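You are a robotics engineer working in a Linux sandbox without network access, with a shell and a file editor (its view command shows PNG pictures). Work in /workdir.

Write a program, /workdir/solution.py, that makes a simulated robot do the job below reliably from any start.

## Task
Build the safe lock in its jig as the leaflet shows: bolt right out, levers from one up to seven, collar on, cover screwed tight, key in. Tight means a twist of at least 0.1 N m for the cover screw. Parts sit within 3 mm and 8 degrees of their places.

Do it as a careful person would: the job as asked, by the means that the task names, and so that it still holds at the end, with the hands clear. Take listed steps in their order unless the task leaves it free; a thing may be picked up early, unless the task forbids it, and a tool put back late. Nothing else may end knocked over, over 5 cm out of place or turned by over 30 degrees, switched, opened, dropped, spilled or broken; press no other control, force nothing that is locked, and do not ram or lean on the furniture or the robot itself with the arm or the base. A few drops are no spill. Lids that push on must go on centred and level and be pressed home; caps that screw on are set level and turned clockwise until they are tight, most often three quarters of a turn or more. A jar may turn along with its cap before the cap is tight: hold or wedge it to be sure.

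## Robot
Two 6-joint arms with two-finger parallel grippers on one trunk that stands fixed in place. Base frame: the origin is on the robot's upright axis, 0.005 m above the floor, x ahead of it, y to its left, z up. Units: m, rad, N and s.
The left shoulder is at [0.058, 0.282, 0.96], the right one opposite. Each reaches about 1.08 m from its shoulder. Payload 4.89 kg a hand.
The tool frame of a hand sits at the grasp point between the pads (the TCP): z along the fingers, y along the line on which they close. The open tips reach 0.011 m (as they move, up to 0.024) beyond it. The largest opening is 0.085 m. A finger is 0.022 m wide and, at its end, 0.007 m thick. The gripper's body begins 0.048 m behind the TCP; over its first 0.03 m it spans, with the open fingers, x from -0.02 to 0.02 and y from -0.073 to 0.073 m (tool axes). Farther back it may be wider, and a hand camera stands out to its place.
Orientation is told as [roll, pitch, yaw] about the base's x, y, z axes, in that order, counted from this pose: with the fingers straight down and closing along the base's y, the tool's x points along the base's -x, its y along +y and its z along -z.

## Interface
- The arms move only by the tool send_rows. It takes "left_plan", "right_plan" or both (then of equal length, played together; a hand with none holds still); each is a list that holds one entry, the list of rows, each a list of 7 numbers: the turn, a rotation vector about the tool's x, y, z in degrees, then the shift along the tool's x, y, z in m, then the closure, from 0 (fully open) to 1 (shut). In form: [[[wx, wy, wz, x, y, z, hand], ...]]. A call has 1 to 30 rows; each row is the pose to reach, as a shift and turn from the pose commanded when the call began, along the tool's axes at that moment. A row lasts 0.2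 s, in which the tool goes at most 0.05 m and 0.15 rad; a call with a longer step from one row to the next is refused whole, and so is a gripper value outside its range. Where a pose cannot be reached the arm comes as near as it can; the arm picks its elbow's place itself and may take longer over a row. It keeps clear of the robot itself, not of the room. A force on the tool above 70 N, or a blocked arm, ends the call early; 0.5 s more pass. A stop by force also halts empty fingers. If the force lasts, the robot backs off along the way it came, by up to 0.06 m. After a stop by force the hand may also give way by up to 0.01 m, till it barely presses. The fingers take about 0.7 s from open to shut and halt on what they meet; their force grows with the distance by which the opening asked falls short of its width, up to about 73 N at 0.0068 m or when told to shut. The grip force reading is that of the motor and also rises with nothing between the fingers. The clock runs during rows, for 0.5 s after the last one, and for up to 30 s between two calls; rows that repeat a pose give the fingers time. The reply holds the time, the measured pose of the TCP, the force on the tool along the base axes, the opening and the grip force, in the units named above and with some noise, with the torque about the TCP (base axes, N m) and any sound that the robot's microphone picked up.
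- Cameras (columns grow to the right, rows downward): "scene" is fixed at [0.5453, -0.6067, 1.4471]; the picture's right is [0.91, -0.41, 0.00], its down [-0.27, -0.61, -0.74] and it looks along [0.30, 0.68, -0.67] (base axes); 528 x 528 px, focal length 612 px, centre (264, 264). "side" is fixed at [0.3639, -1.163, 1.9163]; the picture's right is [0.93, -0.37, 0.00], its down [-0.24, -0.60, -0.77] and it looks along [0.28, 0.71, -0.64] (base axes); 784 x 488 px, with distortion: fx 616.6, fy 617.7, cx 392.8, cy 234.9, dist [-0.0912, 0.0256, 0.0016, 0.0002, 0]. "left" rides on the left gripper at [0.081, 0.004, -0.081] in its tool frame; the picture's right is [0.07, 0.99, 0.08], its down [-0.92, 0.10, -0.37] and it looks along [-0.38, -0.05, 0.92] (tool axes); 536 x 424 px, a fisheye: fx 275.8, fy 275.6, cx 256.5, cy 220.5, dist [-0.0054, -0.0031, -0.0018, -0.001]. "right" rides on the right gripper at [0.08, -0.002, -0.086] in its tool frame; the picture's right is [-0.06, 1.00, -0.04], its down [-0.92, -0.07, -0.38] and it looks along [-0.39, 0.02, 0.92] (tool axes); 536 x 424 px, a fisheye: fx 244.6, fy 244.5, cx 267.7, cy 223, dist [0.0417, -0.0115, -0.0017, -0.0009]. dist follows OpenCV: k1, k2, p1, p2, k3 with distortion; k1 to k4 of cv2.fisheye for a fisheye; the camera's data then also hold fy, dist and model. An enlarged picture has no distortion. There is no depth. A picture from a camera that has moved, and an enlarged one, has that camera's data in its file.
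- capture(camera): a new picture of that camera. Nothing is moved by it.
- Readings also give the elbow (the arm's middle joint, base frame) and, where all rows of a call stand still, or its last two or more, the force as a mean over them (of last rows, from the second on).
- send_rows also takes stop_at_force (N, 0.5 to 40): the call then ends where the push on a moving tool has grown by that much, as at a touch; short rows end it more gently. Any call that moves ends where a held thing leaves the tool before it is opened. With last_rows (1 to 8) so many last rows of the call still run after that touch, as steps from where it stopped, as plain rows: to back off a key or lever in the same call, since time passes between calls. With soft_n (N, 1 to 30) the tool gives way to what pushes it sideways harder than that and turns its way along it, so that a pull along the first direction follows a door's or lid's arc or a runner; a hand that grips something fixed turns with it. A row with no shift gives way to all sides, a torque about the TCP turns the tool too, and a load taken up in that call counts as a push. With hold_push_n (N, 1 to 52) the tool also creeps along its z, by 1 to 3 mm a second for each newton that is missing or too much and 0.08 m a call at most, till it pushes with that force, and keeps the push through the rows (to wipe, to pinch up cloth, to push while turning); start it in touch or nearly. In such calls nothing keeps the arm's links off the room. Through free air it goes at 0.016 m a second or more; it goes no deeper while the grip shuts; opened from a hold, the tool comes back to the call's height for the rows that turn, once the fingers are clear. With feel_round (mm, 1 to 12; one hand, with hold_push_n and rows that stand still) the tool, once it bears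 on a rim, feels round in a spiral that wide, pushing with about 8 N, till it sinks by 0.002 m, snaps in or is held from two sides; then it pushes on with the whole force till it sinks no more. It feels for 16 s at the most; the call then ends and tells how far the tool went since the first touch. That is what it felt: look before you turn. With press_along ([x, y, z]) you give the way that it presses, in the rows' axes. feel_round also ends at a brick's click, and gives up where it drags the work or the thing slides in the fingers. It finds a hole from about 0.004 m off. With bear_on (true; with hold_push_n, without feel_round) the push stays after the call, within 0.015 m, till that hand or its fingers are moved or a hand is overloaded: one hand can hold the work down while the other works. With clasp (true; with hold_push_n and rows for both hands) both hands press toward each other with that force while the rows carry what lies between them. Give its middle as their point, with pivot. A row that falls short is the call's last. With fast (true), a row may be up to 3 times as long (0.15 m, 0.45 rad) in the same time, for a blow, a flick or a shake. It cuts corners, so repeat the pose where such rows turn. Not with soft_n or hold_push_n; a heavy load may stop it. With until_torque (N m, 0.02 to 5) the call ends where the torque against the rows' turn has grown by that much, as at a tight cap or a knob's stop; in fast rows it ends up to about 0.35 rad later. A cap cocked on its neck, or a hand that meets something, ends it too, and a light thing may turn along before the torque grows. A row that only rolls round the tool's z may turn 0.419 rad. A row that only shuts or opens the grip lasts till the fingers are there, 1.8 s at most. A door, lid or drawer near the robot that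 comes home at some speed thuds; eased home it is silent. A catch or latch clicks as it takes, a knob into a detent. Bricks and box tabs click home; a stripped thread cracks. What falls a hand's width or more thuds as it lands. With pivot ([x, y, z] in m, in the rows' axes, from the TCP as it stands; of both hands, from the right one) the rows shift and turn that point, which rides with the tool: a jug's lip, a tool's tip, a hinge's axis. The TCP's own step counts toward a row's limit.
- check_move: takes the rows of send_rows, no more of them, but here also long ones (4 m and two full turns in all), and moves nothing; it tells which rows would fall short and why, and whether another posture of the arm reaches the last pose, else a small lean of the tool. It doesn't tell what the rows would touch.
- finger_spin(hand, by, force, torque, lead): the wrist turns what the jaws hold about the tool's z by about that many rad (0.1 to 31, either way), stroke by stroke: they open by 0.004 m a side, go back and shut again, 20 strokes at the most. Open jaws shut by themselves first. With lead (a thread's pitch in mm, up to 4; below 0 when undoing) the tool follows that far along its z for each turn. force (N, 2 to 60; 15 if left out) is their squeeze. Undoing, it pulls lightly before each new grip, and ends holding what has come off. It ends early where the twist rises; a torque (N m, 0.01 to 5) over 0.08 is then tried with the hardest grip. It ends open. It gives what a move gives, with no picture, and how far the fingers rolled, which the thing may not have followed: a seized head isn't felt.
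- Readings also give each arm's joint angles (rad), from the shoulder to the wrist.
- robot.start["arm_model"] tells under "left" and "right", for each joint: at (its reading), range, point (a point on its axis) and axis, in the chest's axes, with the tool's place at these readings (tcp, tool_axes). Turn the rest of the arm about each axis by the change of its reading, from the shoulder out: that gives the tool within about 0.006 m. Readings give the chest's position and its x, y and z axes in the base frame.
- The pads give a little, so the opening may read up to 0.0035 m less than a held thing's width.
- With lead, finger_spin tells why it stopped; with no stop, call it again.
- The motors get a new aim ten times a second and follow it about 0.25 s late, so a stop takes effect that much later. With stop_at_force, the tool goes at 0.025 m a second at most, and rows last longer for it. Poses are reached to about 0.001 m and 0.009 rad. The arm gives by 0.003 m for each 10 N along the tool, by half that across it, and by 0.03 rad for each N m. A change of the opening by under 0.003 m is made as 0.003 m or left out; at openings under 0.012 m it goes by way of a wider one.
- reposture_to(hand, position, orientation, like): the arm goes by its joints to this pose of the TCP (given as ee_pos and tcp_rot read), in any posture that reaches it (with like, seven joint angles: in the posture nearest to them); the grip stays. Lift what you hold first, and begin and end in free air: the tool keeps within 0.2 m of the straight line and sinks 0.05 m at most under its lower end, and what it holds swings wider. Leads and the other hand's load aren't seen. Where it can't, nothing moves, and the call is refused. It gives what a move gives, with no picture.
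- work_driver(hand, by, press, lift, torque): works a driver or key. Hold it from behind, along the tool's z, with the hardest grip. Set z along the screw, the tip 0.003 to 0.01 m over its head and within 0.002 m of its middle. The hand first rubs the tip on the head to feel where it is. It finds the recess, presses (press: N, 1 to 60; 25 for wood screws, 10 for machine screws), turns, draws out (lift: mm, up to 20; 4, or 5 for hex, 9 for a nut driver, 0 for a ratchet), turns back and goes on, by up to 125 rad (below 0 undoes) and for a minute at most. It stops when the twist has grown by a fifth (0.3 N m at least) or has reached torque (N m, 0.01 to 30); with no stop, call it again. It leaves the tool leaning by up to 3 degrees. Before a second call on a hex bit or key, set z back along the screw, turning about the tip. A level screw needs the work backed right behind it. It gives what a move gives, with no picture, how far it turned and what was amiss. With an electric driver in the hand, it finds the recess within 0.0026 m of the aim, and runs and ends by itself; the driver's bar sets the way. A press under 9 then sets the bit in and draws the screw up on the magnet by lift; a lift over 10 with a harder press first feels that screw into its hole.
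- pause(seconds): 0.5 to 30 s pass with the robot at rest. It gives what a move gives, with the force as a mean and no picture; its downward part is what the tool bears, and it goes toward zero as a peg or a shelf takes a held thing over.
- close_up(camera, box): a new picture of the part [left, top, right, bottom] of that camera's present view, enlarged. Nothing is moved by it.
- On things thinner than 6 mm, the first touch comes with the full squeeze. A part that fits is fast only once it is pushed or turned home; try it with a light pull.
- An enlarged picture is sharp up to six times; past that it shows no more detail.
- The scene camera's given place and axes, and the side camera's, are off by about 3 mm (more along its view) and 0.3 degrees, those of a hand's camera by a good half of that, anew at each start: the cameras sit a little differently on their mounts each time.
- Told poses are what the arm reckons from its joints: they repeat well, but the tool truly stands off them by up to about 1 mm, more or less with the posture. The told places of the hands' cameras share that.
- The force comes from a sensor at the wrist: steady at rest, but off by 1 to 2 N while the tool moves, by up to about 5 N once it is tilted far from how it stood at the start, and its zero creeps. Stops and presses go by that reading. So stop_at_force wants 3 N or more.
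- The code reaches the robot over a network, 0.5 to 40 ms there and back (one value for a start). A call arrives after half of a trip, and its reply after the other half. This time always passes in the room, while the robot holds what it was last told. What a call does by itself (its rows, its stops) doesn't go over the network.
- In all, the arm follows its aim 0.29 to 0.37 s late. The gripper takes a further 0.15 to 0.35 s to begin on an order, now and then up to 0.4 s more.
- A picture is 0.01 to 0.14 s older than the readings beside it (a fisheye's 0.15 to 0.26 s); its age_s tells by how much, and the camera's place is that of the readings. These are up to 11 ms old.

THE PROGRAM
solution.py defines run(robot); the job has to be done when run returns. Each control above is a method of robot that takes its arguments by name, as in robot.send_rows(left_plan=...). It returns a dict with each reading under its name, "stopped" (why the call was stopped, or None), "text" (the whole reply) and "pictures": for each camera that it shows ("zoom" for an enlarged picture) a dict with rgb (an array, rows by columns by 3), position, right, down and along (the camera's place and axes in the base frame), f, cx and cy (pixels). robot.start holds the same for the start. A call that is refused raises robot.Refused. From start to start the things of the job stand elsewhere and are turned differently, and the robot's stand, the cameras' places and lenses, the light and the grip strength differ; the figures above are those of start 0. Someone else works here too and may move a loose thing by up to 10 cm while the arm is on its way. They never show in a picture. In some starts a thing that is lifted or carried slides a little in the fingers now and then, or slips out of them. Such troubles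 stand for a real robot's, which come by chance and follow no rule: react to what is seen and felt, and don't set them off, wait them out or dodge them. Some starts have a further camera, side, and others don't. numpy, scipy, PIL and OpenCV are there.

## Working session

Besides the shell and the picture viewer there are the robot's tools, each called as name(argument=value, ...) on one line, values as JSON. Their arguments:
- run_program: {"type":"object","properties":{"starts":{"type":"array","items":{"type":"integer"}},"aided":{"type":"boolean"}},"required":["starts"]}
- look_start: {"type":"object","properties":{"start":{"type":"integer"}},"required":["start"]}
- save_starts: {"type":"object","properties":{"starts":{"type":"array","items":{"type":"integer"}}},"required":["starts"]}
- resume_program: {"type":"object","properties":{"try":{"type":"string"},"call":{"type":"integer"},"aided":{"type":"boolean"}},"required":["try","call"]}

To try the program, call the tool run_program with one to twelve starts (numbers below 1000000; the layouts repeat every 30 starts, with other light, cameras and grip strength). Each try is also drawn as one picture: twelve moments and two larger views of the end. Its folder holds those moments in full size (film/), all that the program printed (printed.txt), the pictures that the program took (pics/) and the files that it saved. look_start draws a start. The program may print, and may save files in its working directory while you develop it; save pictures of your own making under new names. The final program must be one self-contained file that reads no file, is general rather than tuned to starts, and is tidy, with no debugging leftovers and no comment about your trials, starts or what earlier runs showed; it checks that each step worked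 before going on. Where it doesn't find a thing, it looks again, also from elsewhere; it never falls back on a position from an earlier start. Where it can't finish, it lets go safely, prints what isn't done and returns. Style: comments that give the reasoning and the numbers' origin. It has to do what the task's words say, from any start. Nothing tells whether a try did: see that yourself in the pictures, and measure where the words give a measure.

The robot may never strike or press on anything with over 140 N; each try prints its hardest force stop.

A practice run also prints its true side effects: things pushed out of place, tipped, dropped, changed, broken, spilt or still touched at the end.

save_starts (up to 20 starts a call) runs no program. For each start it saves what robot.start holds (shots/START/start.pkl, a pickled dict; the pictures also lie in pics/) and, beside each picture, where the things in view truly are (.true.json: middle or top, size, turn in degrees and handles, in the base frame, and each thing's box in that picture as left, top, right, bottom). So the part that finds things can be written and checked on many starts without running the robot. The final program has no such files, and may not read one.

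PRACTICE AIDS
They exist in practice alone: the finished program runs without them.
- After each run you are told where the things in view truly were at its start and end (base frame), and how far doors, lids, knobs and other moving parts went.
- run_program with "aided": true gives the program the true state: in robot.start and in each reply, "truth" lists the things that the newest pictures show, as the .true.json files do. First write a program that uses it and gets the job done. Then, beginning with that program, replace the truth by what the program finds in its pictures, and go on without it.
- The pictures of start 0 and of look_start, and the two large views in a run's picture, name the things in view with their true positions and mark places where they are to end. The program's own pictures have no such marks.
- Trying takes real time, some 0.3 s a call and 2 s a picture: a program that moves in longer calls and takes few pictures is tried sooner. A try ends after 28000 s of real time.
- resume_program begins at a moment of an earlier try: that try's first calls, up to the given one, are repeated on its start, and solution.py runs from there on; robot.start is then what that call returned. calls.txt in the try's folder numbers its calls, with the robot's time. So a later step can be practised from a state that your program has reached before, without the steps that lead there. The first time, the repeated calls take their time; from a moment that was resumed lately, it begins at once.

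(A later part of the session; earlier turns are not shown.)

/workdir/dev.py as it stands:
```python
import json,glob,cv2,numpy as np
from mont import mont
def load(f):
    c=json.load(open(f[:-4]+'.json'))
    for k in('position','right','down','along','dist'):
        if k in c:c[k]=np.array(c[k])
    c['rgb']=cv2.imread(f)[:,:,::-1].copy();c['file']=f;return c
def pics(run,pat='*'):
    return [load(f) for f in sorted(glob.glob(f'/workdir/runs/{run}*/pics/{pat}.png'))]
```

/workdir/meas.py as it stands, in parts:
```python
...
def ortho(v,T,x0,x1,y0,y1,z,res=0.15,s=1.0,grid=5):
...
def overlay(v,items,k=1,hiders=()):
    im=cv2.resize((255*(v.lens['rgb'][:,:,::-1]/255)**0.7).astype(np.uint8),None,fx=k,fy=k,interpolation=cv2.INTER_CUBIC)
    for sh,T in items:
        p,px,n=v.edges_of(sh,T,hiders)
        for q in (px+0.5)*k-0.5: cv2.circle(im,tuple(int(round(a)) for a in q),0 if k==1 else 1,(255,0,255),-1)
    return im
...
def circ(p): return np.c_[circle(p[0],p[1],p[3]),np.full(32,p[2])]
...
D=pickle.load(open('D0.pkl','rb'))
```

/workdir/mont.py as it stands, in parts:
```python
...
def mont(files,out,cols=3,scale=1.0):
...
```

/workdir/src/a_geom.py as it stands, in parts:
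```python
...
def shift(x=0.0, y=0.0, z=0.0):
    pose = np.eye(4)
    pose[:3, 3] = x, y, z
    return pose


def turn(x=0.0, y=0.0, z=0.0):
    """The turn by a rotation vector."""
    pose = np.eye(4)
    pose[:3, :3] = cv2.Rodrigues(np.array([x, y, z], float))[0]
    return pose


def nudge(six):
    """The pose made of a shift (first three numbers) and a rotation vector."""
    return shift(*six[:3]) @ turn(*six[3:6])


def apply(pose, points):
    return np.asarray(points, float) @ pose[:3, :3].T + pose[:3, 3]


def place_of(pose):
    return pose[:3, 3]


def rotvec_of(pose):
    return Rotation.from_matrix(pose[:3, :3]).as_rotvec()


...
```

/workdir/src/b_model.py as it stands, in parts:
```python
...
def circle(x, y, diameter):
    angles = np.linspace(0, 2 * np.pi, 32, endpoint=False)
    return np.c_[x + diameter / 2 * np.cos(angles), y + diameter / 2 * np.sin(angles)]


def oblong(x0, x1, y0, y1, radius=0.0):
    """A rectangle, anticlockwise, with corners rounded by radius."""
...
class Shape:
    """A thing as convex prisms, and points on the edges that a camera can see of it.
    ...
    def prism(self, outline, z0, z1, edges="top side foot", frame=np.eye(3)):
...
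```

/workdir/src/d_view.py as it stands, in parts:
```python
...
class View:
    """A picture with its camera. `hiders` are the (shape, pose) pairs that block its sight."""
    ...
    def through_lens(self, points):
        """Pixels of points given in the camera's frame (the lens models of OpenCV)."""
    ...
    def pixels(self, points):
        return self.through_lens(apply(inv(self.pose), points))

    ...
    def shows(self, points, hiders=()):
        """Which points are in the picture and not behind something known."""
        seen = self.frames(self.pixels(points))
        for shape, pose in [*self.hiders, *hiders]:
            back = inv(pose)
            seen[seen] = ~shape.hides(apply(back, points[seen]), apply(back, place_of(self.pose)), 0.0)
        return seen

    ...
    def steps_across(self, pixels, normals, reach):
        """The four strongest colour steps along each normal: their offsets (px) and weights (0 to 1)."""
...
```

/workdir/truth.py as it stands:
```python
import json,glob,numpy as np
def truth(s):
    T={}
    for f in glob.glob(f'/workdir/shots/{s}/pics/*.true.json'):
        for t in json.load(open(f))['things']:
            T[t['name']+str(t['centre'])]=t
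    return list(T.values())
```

View /workdir/v/m.png

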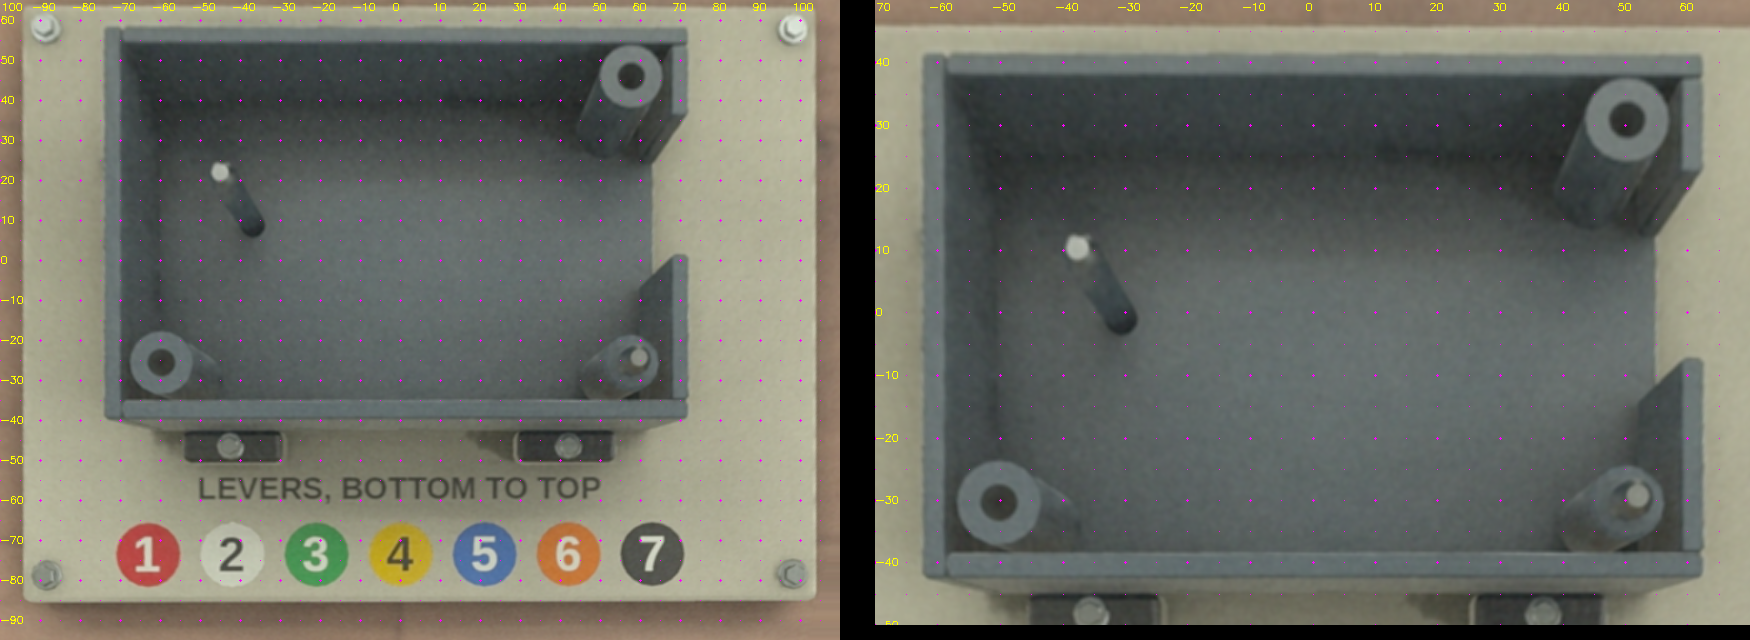

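```bash
cd /workdir; cat >> meas.py <<'E'
def ba(views,fn,p0,sig,reach=2.0,hid=None,verbose=True):
    """fn(p)->(list of (N,3) world curves, camera correction)"""
    names=list(p0);x0=np.array([p0[k] for k in names],float);x=x0.copy();sg=np.array([sig.get(k,3.) for k in names])
    f=lambda x:fn(dict(zip(names,x)))
    for r in(reach,reach,reach/2,reach/4,0.4,0.3,0.3):
        J=[];O=[];W=[];S=[]
        cs,C=f(x);a=np.concatenate(cs);alt=[f(x+d) for d in np.eye(len(x))*1e-3]
        for v in views:
            v.pose=v.told@C
            ok=v.shows(a,hid(dict(zip(names,x))) if hid else ())
            px=v.pixels(a);t=np.concatenate([np.gradient(v.pixels(c),axis=0) for c in cs]);t/=norm(t,axis=1)[:,None]+1e-9;n=t[:,::-1]*(1,-1)
            k=v.lens['f']/norm(a.mean(0)-place_of(v.pose))*MM;w=max(0.6,0.4*r*k)
            o,ww=v.steps_across(px[ok],n[ok],np.ceil(2.5*w))
            J.append(np.array([((v.through_lens(apply(inv(v.told@C2),np.concatenate(c2)))-px)*n).sum(1)[ok]/1e-3 for c2,C2 in alt]).T);O.append(o);W.append(ww);S.append(np.full(ok.sum(),w))
        J,O,W,S=map(np.concatenate,(J,O,W,S));d=np.zeros(len(x));i=np.arange(len(J))
        for _ in range(8):
            b=W*np.exp(-.5*((O-(J@d)[:,None])/S[:,None])**2);c=b.argmax(1);t=b[i,c]/S**2
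            H=J.T@(J*t[:,None])+np.diag(sg**-2.);d=np.linalg.solve(H,J.T@(t*O[i,c])-(x-x0)/sg**2)
        x+=d
    if verbose:print(' '.join('%s=%.2f'%(k,v) for k,v in zip(names,x)),'| q %.2f'%b[i,c].mean())
    return dict(zip(names,x))
def seg(a,b,n=20,trim=.08):
    t=np.linspace(trim,1-trim,n)[:,None];return np.array(a,float)*(1-t)+np.array(b,float)*t
def rects(x0,x1,y0,y1,z,n=30):
    c=np.c_[oblong(x0,x1,y0,y1),[z]*4];return [seg(c[i],c[(i+1)%4],n=n) for i in range(4)]
def camC(p): return nudge(np.array([p[k] for k in('cx','cy','cz','ra','rb','rc')])*1e-3)
def PT(p): return shift(p['x']*MM,p['y']*MM,p['z']*MM)@turn(z=p['yaw']*DEG)
E
cat > m1.py <<'E'
from meas import *
s=1.033
def fn(p):
    T=PT(p);zp=p['zp']
    cs=[circ((p['dx']+k*p['dd'],p['dy'],zp,p['dD'])) for k in range(-3,4) if k!=-2]
    cs+=rects(p['x0'],p['x1'],p['y0'],p['y1'],p['zr'])[:3]+rects(p['i0'],58,p['j0'],p['j1'],p['zr'])[:3]
    cs+=[seg((p['x1'],-40,p['zr']),(p['x1'],-8,p['zr'])),seg((p['x1'],24,p['zr']),(p['x1'],40,p['zr']))]
    cs+=rects(p['px0'],p['px1'],p['py0'],p['py1'],p['pz'])
    for sx in(-1,1):
        cs+=[circ((sx*p['bx'],sx*p['by'],0,p['bD'])),circ((sx*p['bx'],sx*p['by'],0,p['bd']))]
    cs+=[circ((p['ox'],p['oy'],p['oz'],p['od'])),circ((p['wx'],p['wy'],p['wz'],p['wd']))]
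    cs+=[seg((p['x1'],-6,p['zf']),(p['x1'],20,p['zf']))]
    cs+=[seg((p['x1'],p['g0'],-22),(p['x1'],p['g0'],-2)),seg((p['x1'],p['g1'],-22),(p['x1'],p['g1'],-2))]
    return [apply(T,c*MM*s) for c in cs],camC(p)
def hid(p):
    sh=Shape(s)
    for o in(oblong(-61.5,-60,-41,40),oblong(-61,61,-41,-39.5),oblong(-61,61,38.5,40),oblong(60,61,-40,-9),oblong(60,61,24,40)):sh.prism(o,-30,-1,'')
    return [(sh,PT(p))]
p0=dict(cx=1,cy=-1,cz=0,ra=0,rb=0,rc=0,x=833.8,y=-21.8,z=768.8,yaw=-93.2,zp=-29.5,dx=0,dd=21.05,dy=-73.6,dD=15.6,x0=-62,x1=62,y0=-42,y1=41,zr=0,i0=-59,j0=-38.5,j1=38,px0=-94,px1=103.5,py0=-85,py1=63,pz=-30,bx=50,by=30.5,bD=13,bd=5.5,ox=-36,oy=7.2,oz=7,od=3.5,wx=50,wy=-30.5,wz=5.5,wd=3.3,zf=-27,g0=-7.3,g1=22.7)
sig=dict(cx=2,cy=2,cz=2,ra=3,rb=3,rc=3,z=10)
if __name__=='__main__':
    p=ba([View(D[i][2]) for i in range(4)],fn,p0,sig,2,hid)
    p=ba([View(D[i][2]) for i in range(7)],fn,p,sig,3,hid)
    p=ba([View(D[i][2]) for i in range(7)],fn,p,sig,1,hid)
    q=dict(p,cx=0,cy=0,cz=0,ra=0,rb=0,rc=0)
    sg={k:1e-3 for k in q};sg.update(sig,x=2,y=2,yaw=1,z=1)
    q=ba([View(D[i][2]) for i in (42,43,44)],fn,q,sg,5,hid)
    q=ba([View(D[i][2]) for i in (42,43,44)],fn,q,sig,1,hid)
    pickle.dump((p,q),open('p0.pkl','wb'))
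E
python3 m1.py
```

```text
cx=1.51 cy=-3.60 cz=2.27 ra=-1.24 rb=-2.88 rc=0.68 x=833.67 y=-21.58 z=762.73 yaw=-93.25 zp=-30.54 dx=-0.08 dd=21.43 dy=-74.98 dD=16.14 x0=-63.60 x1=63.47 y0=-43.33 y1=42.22 zr=-0.61 i0=-59.96 j0=-39.71 j1=38.76 px0=-96.89 px1=106.80 py0=-87.06 py1=65.58 pz=-31.87 bx=51.01 by=31.07 bD=13.39 bd=5.80 ox=-36.66 oy=7.71 oz=6.27 od=3.35 wx=51.08 wy=-31.12 wz=5.96 wd=3.32 zf=-27.77 g0=-7.30 g1=22.97 | q 0.86
cx=1.81 cy=-4.00 cz=12.48 ra=-3.03 rb=-6.32 rc=10.24 x=833.34 y=-21.75 z=765.17 yaw=-93.85 zp=-28.30 dx=-0.05 dd=19.99 dy=-69.93 dD=15.04 x0=-59.29 x1=59.21 y0=-40.40 y1=39.45 zr=-0.34 i0=-55.78 j0=-37.03 j1=36.31 px0=-90.13 px1=99.39 py0=-81.00 py1=61.09 pz=-29.01 bx=47.63 by=29.01 bD=12.50 bd=5.43 ox=-34.22 oy=7.19 oz=5.97 od=3.13 wx=47.68 wy=-29.03 wz=5.71 wd=3.05 zf=-25.60 g0=-6.88 g1=20.64 | q 0.62
cx=1.88 cy=-4.13 cz=13.41 ra=-3.02 rb=-6.88 rc=11.00 x=833.33 y=-21.76 z=765.05 yaw=-93.90 zp=-28.22 dx=-0.05 dd=19.90 dy=-69.63 dD=14.98 x0=-59.07 x1=58.98 y0=-40.23 y1=39.27 zr=-0.50 i0=-55.54 j0=-36.88 j1=36.15 px0=-89.77 px1=98.99 py0=-80.69 py1=60.82 pz=-29.04 bx=47.41 by=28.88 bD=12.44 bd=5.39 ox=-34.08 oy=7.17 oz=5.82 od=3.12 wx=47.49 wy=-28.90 wz=5.61 wd=3.05 zf=-25.60 g0=-6.87 g1=20.54 | q 0.62
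cx=1.32 cy=-2.50 cz=10.94 ra=2.57 rb=1.03 rc=0.59 x=833.54 y=-21.66 z=767.86 yaw=-93.19 zp=-28.22 dx=-0.05 dd=19.90 dy=-69.63 dD=14.98 x0=-59.07 x1=58.98 y0=-40.23 y1=39.27 zr=-0.50 i0=-55.54 j0=-36.88 j1=36.15 px0=-89.77 px1=98.99 py0=-80.69 py1=60.82 pz=-29.04 bx=47.41 by=28.88 bD=12.44 bd=5.39 ox=-34.08 oy=7.17 oz=5.82 od=3.12 wx=47.49 wy=-28.90 wz=5.61 wd=3.05 zf=-25.60 g0=-6.87 g1=20.54 | q 0.83
cx=1.42 cy=-2.66 cz=11.26 ra=4.04 rb=0.94 rc=-0.05 x=833.58 y=-21.63 z=766.91 yaw=-93.17 zp=-28.65 dx=-0.00 dd=19.99 dy=-69.94 dD=15.04 x0=-59.34 x1=59.28 y0=-40.52 y1=39.37 zr=-0.72 i0=-56.09 j0=-37.12 j1=36.23 px0=-90.38 px1=99.91 py0=-81.24 py1=61.36 pz=-30.00 bx=47.55 by=29.00 bD=12.51 bd=5.38 ox=-34.19 oy=7.12 oz=5.81 od=3.14 wx=47.59 wy=-29.04 wz=5.62 wd=3.12 zf=-26.02 g0=-6.95 g1=21.43 | q 0.89
```

```bash
cd /workdir; cat > m2.py <<'E'
from m1 import *
from scipy.optimize import least_squares
p=ba([View(D[i][2]) for i in range(4)],fn,p0,sig,2,hid,False)
k=120/(p['x1']-p['x0'])
dims=[n for n in p if n not in('cx','cy','cz','ra','rb','rc','x','y','z','yaw')]
for n in dims:p[n]*=k
p.update(z=775,cx=0,cy=0,cz=0,ra=0,rb=0,rc=0)
sg={n:1e-4 for n in p};sg.update(cx=5,cy=5,cz=5,ra=10,rb=10,rc=10)
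Cs={}
for i in (0,1,2,3,4,5,6,42,43,44):
    v=View(D[i][2]);q=ba([v],fn,p,sg,8,hid,False);q=ba([v],fn,q,sg,2,hid,False)
    print(i,np.array([q[n] for n in('cx','cy','cz','ra','rb','rc')]),v.lens['f']);Cs[i]=(v.told,inv(v.told@camC(q))@PT(p))
for ids in(range(7),(42,43,44)):
  def res(x):
    r=[]
    for i in ids:
        E=inv(PT(p)@nudge(np.r_[x[6:9],0,0,x[9]]*1e-3))@Cs[i][0]@nudge(x[:6]*1e-3)@Cs[i][1]
        r.append(np.r_[place_of(E)*1e3,rotvec_of(E)*200])
    return np.concatenate(r+[x[:6]*.02])
  o=least_squares(res,np.zeros(10));print(o.x);print(o.fun[:-6].reshape(-1,6))
pickle.dump((p,Cs),open('p1.pkl','wb'))
E
python3 m2.py
```

```text
0 [ 2.179  0.5    1.859 -0.188 -3.58   0.534] 444.2
1 [ 1.582  0.813  1.516  0.762 -3.334  0.625] 444.3
2 [ 2.214  0.356  1.332 -0.532 -3.14   0.696] 445.2
3 [ 1.806  0.016  1.037 -0.478 -2.822  0.912] 447.5
4 [ 2.166 -0.513  0.712 -1.225 -2.939  0.011] 469.2
5 [ 2.544  0.197  1.452 -1.189 -4.253  0.285] 469.9
6 [ 1.555  0.283  1.592  2.558 -4.004  0.672] 469.9
42 [ 1.065  0.336  1.469  4.128 -0.474  1.235] 413.5
43 [0.603 0.585 1.798 5.096 2.1   1.988] 415.5
44 [0.274 0.146 1.968 2.642 3.078 2.152] 414.3
[ 1.851  1.241 -0.487  0.086 -2.357 -1.311  0.266 -0.395  2.1    2.168]
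[[-0.023  0.129  0.325 -0.035  0.083  0.003]
 [-0.078  0.025 -0.034 -0.003  0.156 -0.007]
 [-0.232  0.046 -0.126 -0.016  0.104  0.002]
 [-0.063 -0.03  -0.25   0.051  0.114  0.018]
 [ 0.19   0.115 -0.232 -0.099  0.237 -0.14 ]
 [ 0.197 -0.194 -0.128 -0.227  0.083  0.069]
 [ 0.008 -0.091  0.446  0.034  0.521  0.054]]
[ 0.53   0.929  0.222  4.021  1.225  2.68   0.14  -0.093  1.638 -0.962]
[[ 0.009 -0.014 -0.219  0.413  0.093  0.052]
 [-0.024  0.007  0.036  0.24  -0.082  0.015]
 [ 0.015  0.007  0.183  0.319 -0.237 -0.066]]
```

```bash
cd /workdir; cat > m3.py <<'E'
from m1 import *
p,_=pickle.load(open('p1.pkl','rb'))
p.update(cx=1.85,cy=.5,cz=1.2,ra=0,rb=-2.5,rc=0,z=775.5)
sg=dict(sig,x0=1e-3,x1=1e-3,z=1e-2)
p=ba([View(D[i][2]) for i in range(7)],fn,p,sg,2,hid)
q=dict(p,cx=.5,cy=.3,cz=1.7,ra=4,rb=1.3,rc=2)
q=ba([View(D[i][2]) for i in (42,43,44)],fn,q,sg,2,hid)
pickle.dump((p,q),open('p0.pkl','wb'))
E
python3 m3.py; cat > m4.py <<'E'
from meas import *
s=1.033
p,q=pickle.load(open('p0.pkl','rb'));CC={'right':camC(p),'left':camC(q)}
V=lambda i:View(D[i][2],CC[D[i][1]])
from truth import truth
TT={t['name'].split()[0] if 'marked' in t['name'] else t['name'].split()[1]:shift(t['centre'][0],t['centre'][1],t['foot_top_z'][0]+.0003)@turn(z=t['yaw']*DEG) for t in truth(0)}
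if __name__=='__main__':
    ims=[ortho(V(i),TT[D[i][0]],-40,40,-20,20,2.4,.15,s) for i in(30,32,33,34,35,37,38)]
    mont(ims,'v/a.png',3)
    mont([ortho(V(15),TT['cover'],-65,65,-45,45,2.5,.245,s),ortho(V(15),TT['cover'],-25,35,-42,22,14,.17,s),ortho(V(19),TT['bolt'],-68,68,-22,22,2,.255,s)],'v/b.png',3)
    a,b=cv2.imread('v/a.png'),cv2.imread('v/b.png');w=min(a.shape[1],b.shape[1]);cv2.imwrite('v/m.png',np.vstack([a[:,:w],b[:,:w]]))
E
python3 m4.py
```

```text
cx=1.58 cy=-0.12 cz=0.96 ra=-3.81 rb=-1.14 rc=-3.04 x=833.33 y=-21.72 z=775.51 yaw=-93.05 zp=-28.37 dx=-0.02 dd=20.18 dy=-70.65 dD=15.21 x0=-60.06 x1=59.94 y0=-40.80 y1=39.75 zr=-0.30 i0=-56.50 j0=-37.37 j1=36.52 px0=-91.21 px1=100.58 py0=-81.95 py1=61.71 pz=-29.54 bx=48.12 by=29.34 bD=12.64 bd=5.45 ox=-34.56 oy=7.26 oz=5.97 od=3.18 wx=48.29 wy=-29.37 wz=5.72 wd=3.15 zf=-25.61 g0=-6.85 g1=21.66 | q 0.73
cx=0.77 cy=0.52 cz=1.40 ra=4.05 rb=0.51 rc=1.19 x=833.61 y=-21.67 z=775.51 yaw=-93.25 zp=-28.98 dx=-0.02 dd=20.22 dy=-70.74 dD=15.21 x0=-60.06 x1=59.94 y0=-40.98 y1=39.82 zr=-0.73 i0=-56.74 j0=-37.55 j1=36.65 px0=-91.44 px1=101.03 py0=-82.17 py1=62.06 pz=-30.34 bx=48.10 by=29.33 bD=12.65 bd=5.45 ox=-34.61 oy=7.21 oz=5.87 od=3.17 wx=48.12 wy=-29.37 wz=5.68 wd=3.16 zf=-26.31 g0=-7.03 g1=21.67 | q 0.88
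```

View /workdir/v/m.png

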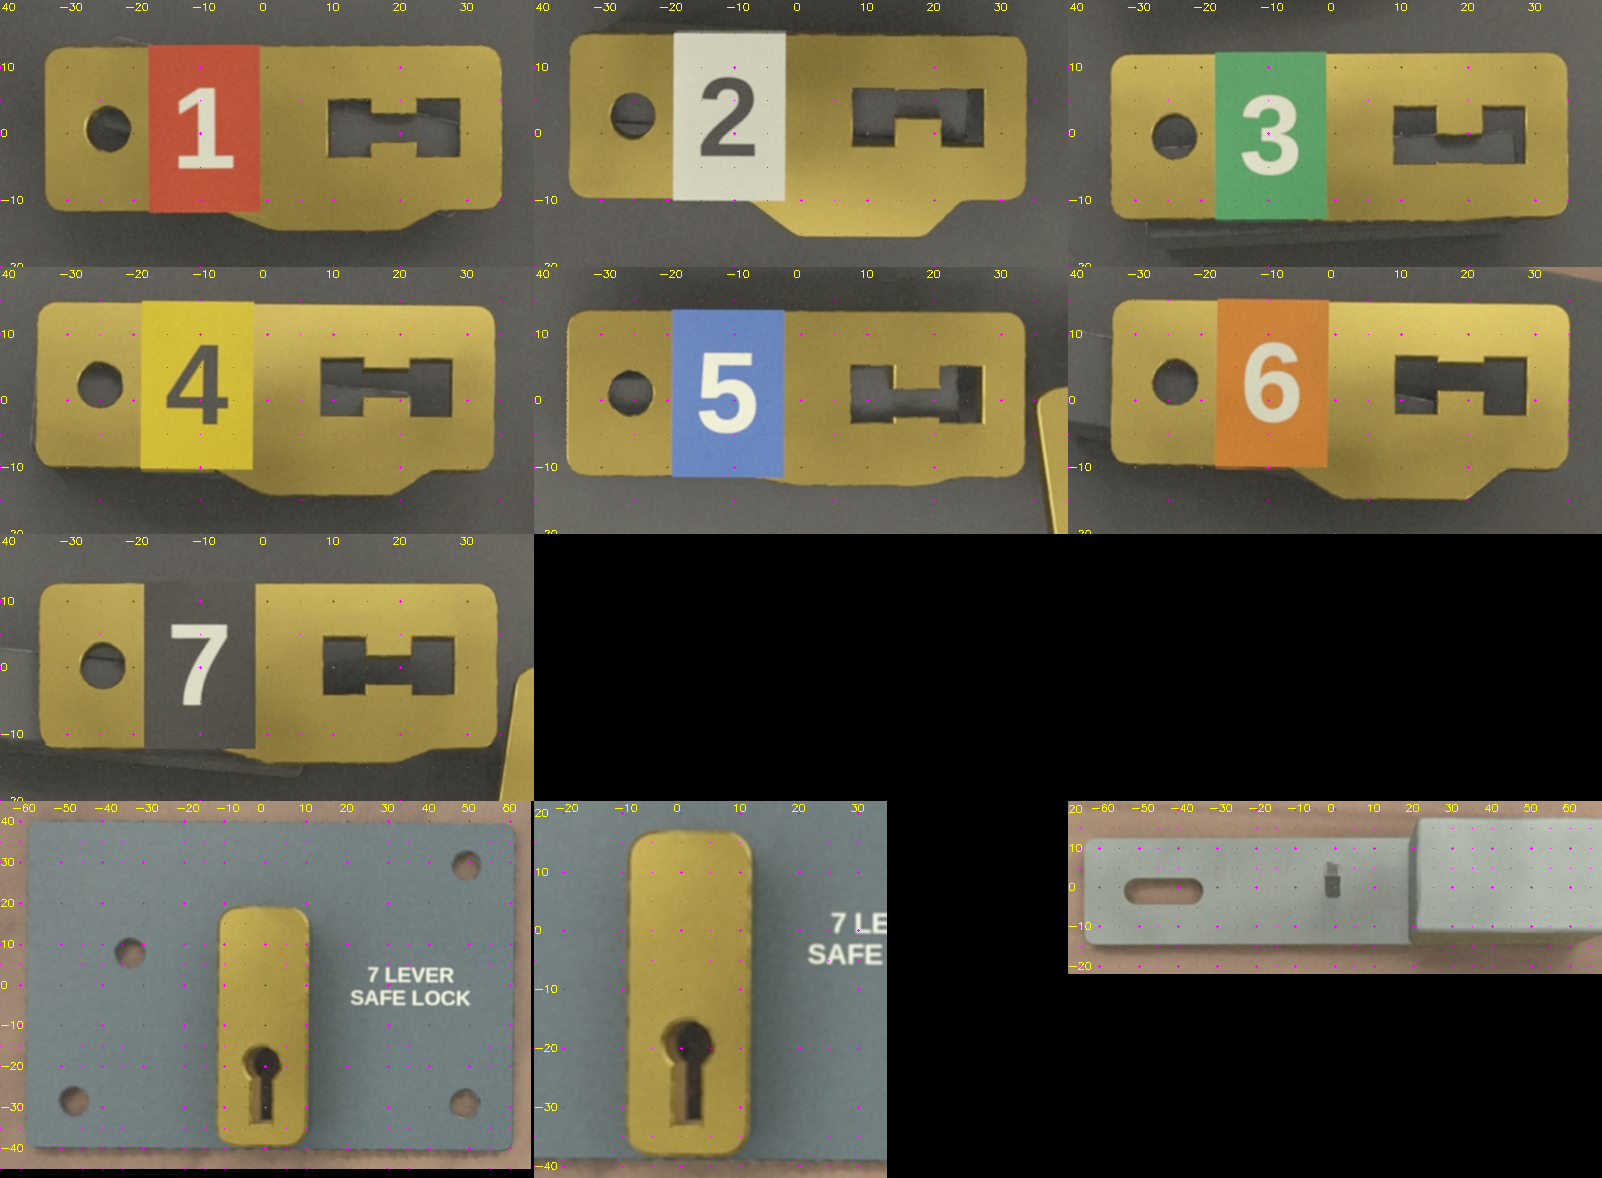

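```bash
cd /workdir; cat > m3.py <<'E'
from m1 import *
p,q=pickle.load(open('p0.pkl','rb'))
p=dict(q,cx=1.85,cy=.5,cz=1.2,ra=0,rb=-3,rc=0.5,z=775.5)
sg=dict(sig,x0=1e-3,x1=1e-3,z=1e-2)
p=ba([View(D[i][2]) for i in range(4)],fn,p,sg,2,hid)
pickle.dump((p,q),open('p0.pkl','wb'))
E
python3 m3.py; cat > m5.py <<'E'
from m4 import *
def run(name,ids,T0,curves,p0,fix=(),hidf=None,reach=2):
    C=CC[D[ids[0]][1]]
    PTl=lambda p:T0@shift(p['x']*MM,p['y']*MM,p['z']*MM)@turn(p.get('tx',0)*DEG,p.get('ty',0)*DEG,p['yaw']*DEG)
    fn=lambda p:([apply(PTl(p),c*MM*s) for c in curves(p)],C)
    p0=dict(dict(x=0,y=0,z=0,yaw=0),**p0);sg={k:0.5 for k in p0};sg.update(x=2,y=2,z=2,yaw=1,tx=2,ty=2);sg.update({k:1e-3 for k in fix})
    print(name,end=': ');vs=[V(i) for i in ids]
    p=ba(vs,fn,p0,sg,reach,(lambda p:[(hidf(p),PTl(p))]) if hidf else None)
    out=[]
    for v in vs:
        im=overlay(v,[])
        for u in v.pixels(np.concatenate(fn(p)[0])):cv2.circle(im,tuple(int(round(a)) for a in u),0,(255,0,255))
        out.append(im)
    return out
def lever(p):
    z=2.3
    return [circ((0,0,z,p['D'])),seg((p['x0'],-9,z),(p['x0'],9,z)),seg((p['x1'],-9,z),(p['x1'],9,z)),seg((-6,p['w'],z),(55,p['w'],z),40),seg((-6,-p['w'],z),(16,-p['w'],z)),seg((p['l0'],-12,z),(p['l0'],12,z)),seg((p['l1'],-12,z),(p['l1'],12,z)),seg((p['g0'],-4,z),(p['g0'],4,z)),seg((p['g1'],-4,z),(p['g1'],4,z))]+[seg((a,k*p['gw'],z),(a+6,k*p['gw'],z),8) for a in(33.3,46.3) for k in(-1,1)]+[seg((26,-p['b'],z),(43,-p['b'],z))]
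for n,ids in(('red',(30,31)),('white',(32,)),('green',(33,)),('yellow',(34,)),('blue',(35,36)),('orange',(37,)),('black',(38,))):
    b=dict(red=3.1,white=5.5,green=.3,yellow=3.9,blue=1.3,orange=4.8,black=2.2)[n]
    run(n,ids,TT[n]@shift(-24.7*MM*s,b/2*MM*s),lever,dict(D=6.7,x0=-9.6,x1=59,w=12.4,l0=6,l1=22.8,g0=33,g1=52.8,gw=4.3,b=12.4+b),['z'] if len(ids)==1 else [])
def cover(p):
    z=p['t'];h=p['h']
    return rects(p['x0'],p['x1'],p['y0'],p['y1'],z)+[circ((k*p['bx'],k*p['by'],z,p['bd'])) for k in(-1,1)]+[circ((p['ox'],p['oy'],z,p['od'])),circ((p['bx'],-p['by'],z,p['wd']))]+rects(p['e0'],p['e1'],p['f0'],p['f1'],h)+[circ((p['kx'],p['ky'],h,p['kd']))[:20],seg((p['kx']-p['kw'],-32,h),(p['kx']-p['kw'],-24,h)),seg((p['kx']+p['kw'],-32,h),(p['kx']+p['kw'],-24,h)),seg((p['kx']-2,p['ke'],h),(p['kx']+2,p['ke'],h))]
o=run('cover',(15,16,17),TT['cover']@shift(0,.0005),cover,dict(t=2.7,h=14,x0=-60,x1=60,y0=-40.8,y1=39.8,bx=48.1,by=29.3,bd=7.3,ox=-34.6,oy=7.2,od=7.3,wd=7.3,e0=-10.5,e1=10.5,f0=-38.5,f1=17,kx=0,ky=-19.5,kd=8.5,kw=2.6,ke=-33.5),['z'])[:1]
def bolt(p):
    z=p['t'];h=p['h'];w=p['w']
    return [seg((p['x0'],-10,z),(p['x0'],10,z))]+[seg((-60,k*w,z),(18,k*w,z),60) for k in(-1,1)]+rects(p['h0'],p['h1'],-p['hw'],p['hw'],h)+[circ((p['s0'],0,z,p['sd']))[8:25],np.roll(circ((p['s1'],0,z,p['sd'])),8,0)[:17]]+[seg((p['s0'],k*p['sd']/2,z),(p['s1'],k*p['sd']/2,z)) for k in(-1,1)]+rects(p['ux']-p['uw'],p['ux']+p['uw'],-p['uw'],p['uw'],p['uh'],8)+[seg((p['ux']+a*p['uw'],b*p['uw'],4),(p['ux']+a*p['uw'],b*p['uw'],20)) for a in(-1,1) for b in(-1,1)]
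o+=run('bolt',(18,19,20),TT['bolt'],bolt,dict(t=2,h=19,w=13.5,x0=-64,h0=19,h1=64,hw=13.3,s0=-50.3,s1=-37.3,sd=6.7,ux=-.8,uw=1.7,uh=23.5),['z','x0'])[::2]
o+=run('collar',(39,40,41),TT['collar'],lambda p:[circ((0,0,p['h'],p['D'])),circ((0,0,p['h'],p['d'])),circ((p['px'],p['py'],p['pz'],p['pd']))],dict(h=4,D=15.2,d=6.6,px=0,py=0,pz=4,pd=2.4),['z'])[:1]
o+=run('screw',(8,10,12),shift(.896,-.24,.7733),lambda p:[circ((0,0,0,p['d'])),circ((0,0,p['h'],p['D']))],dict(d=8.3,D=10.3,h=-1.2),reach=1.5)[1:2]
def key(p):
    f=lambda x,d:circ((0,p['kz'],x,d))[:,[2,0,1]]
    return [f(k*p['t'],d) for k in(-1,1) for d in(p['D'],p['d'])]
o+=run('key',(7,11),TT['key'],key,dict(kz=73,t=1.7,D=29,d=10.5,tx=0,ty=0),['kz'],reach=4)
T=TT['key']
F=np.eye(4);F[:3,:3]=[[0,0,1],[1,0,0],[0,1,0]]
o+=[ortho(V(7),T@F,-25,25,5,92,0,.165,s),ortho(V(11),T,-30,130,-35,35,20,.3,s)]
mont(o,'v/m.png',3)
E
python3 m5.py
```

```text
cx=1.87 cy=0.35 cz=0.98 ra=-1.42 rb=-3.13 rc=1.55 x=833.35 y=-21.72 z=775.50 yaw=-93.30 zp=-28.83 dx=-0.07 dd=20.24 dy=-70.78 dD=15.24 x0=-60.06 x1=59.94 y0=-40.90 y1=39.86 zr=-0.58 i0=-56.59 j0=-37.49 j1=36.61 px0=-91.49 px1=100.84 py0=-82.18 py1=61.90 pz=-30.08 bx=48.17 by=29.33 bD=12.64 bd=5.47 ox=-34.62 oy=7.28 oz=5.93 od=3.15 wx=48.24 wy=-29.38 wz=5.62 wd=3.13 zf=-26.27 g0=-6.87 g1=21.71 | q 0.85
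red: x=0.39 y=-0.58 z=-1.22 yaw=0.12 D=6.82 x0=-9.63 x1=59.50 w=12.51 l0=6.17 l1=23.01 g0=33.20 g1=53.23 gw=4.51 b=15.45 | q 0.74
white: x=-0.58 y=-0.06 z=0.00 yaw=-0.43 D=6.84 x0=-9.44 x1=59.06 w=12.37 l0=6.08 l1=22.88 g0=32.98 g1=52.73 gw=4.45 b=17.89 | q 0.86
green: x=0.60 y=-0.58 z=-0.00 yaw=0.31 D=6.85 x0=-9.48 x1=59.04 w=12.31 l0=6.12 l1=22.85 g0=32.86 g1=52.70 gw=4.42 b=12.70 | q 0.86
yellow: x=-0.34 y=0.46 z=0.00 yaw=-0.46 D=6.94 x0=-9.53 x1=59.17 w=12.33 l0=6.13 l1=22.95 g0=33.03 g1=52.84 gw=4.43 b=16.20 | q 0.85
blue: x=-0.74 y=0.37 z=-1.05 yaw=-0.29 D=6.87 x0=-9.43 x1=59.61 w=12.54 l0=6.18 l1=23.13 g0=33.28 g1=53.17 gw=4.26 b=13.73 | q 0.73
orange: x=0.73 y=0.42 z=0.00 yaw=-0.65 D=6.94 x0=-9.50 x1=59.09 w=12.32 l0=6.17 l1=22.95 g0=32.93 g1=52.80 gw=4.44 b=17.05 | q 0.86
black: x=0.05 y=-0.81 z=0.00 yaw=0.05 D=6.96 x0=-9.53 x1=59.14 w=12.30 l0=6.17 l1=22.93 g0=33.03 g1=52.83 gw=4.44 b=14.48 | q 0.86
cover: x=0.98 y=0.11 z=-0.00 yaw=-0.71 t=1.14 h=12.19 x0=-60.02 x1=59.88 y0=-40.69 y1=39.82 bx=48.14 by=29.36 bd=7.33 ox=-34.61 oy=7.09 od=7.52 wd=7.29 e0=-10.18 e1=9.97 f0=-38.58 f1=16.60 kx=-0.15 ky=-19.79 kd=7.98 kw=2.79 ke=-33.79 | q 0.69
bolt: x=-0.22 y=-0.65 z=-0.00 yaw=-0.23 t=1.21 h=17.48 w=13.54 x0=-64.00 h0=19.94 h1=63.55 hw=13.05 s0=-50.43 s1=-37.03 sd=6.82 ux=-0.38 uw=1.72 uh=22.41 | q 0.71
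collar: x=-0.00 y=0.55 z=-0.00 yaw=0.05 h=3.19 D=15.38 d=6.55 px=0.01 py=-0.01 pz=3.05 pd=2.35 | q 0.76
screw: x=-0.01 y=-0.43 z=-1.27 yaw=0.02 d=8.37 D=10.29 h=-1.27 | q 0.50
key: x=-0.19 y=-0.89 z=0.18 yaw=0.17 kz=73.00 t=0.00 D=28.98 d=10.75 tx=0.21 ty=0.20 | q 0.47
```

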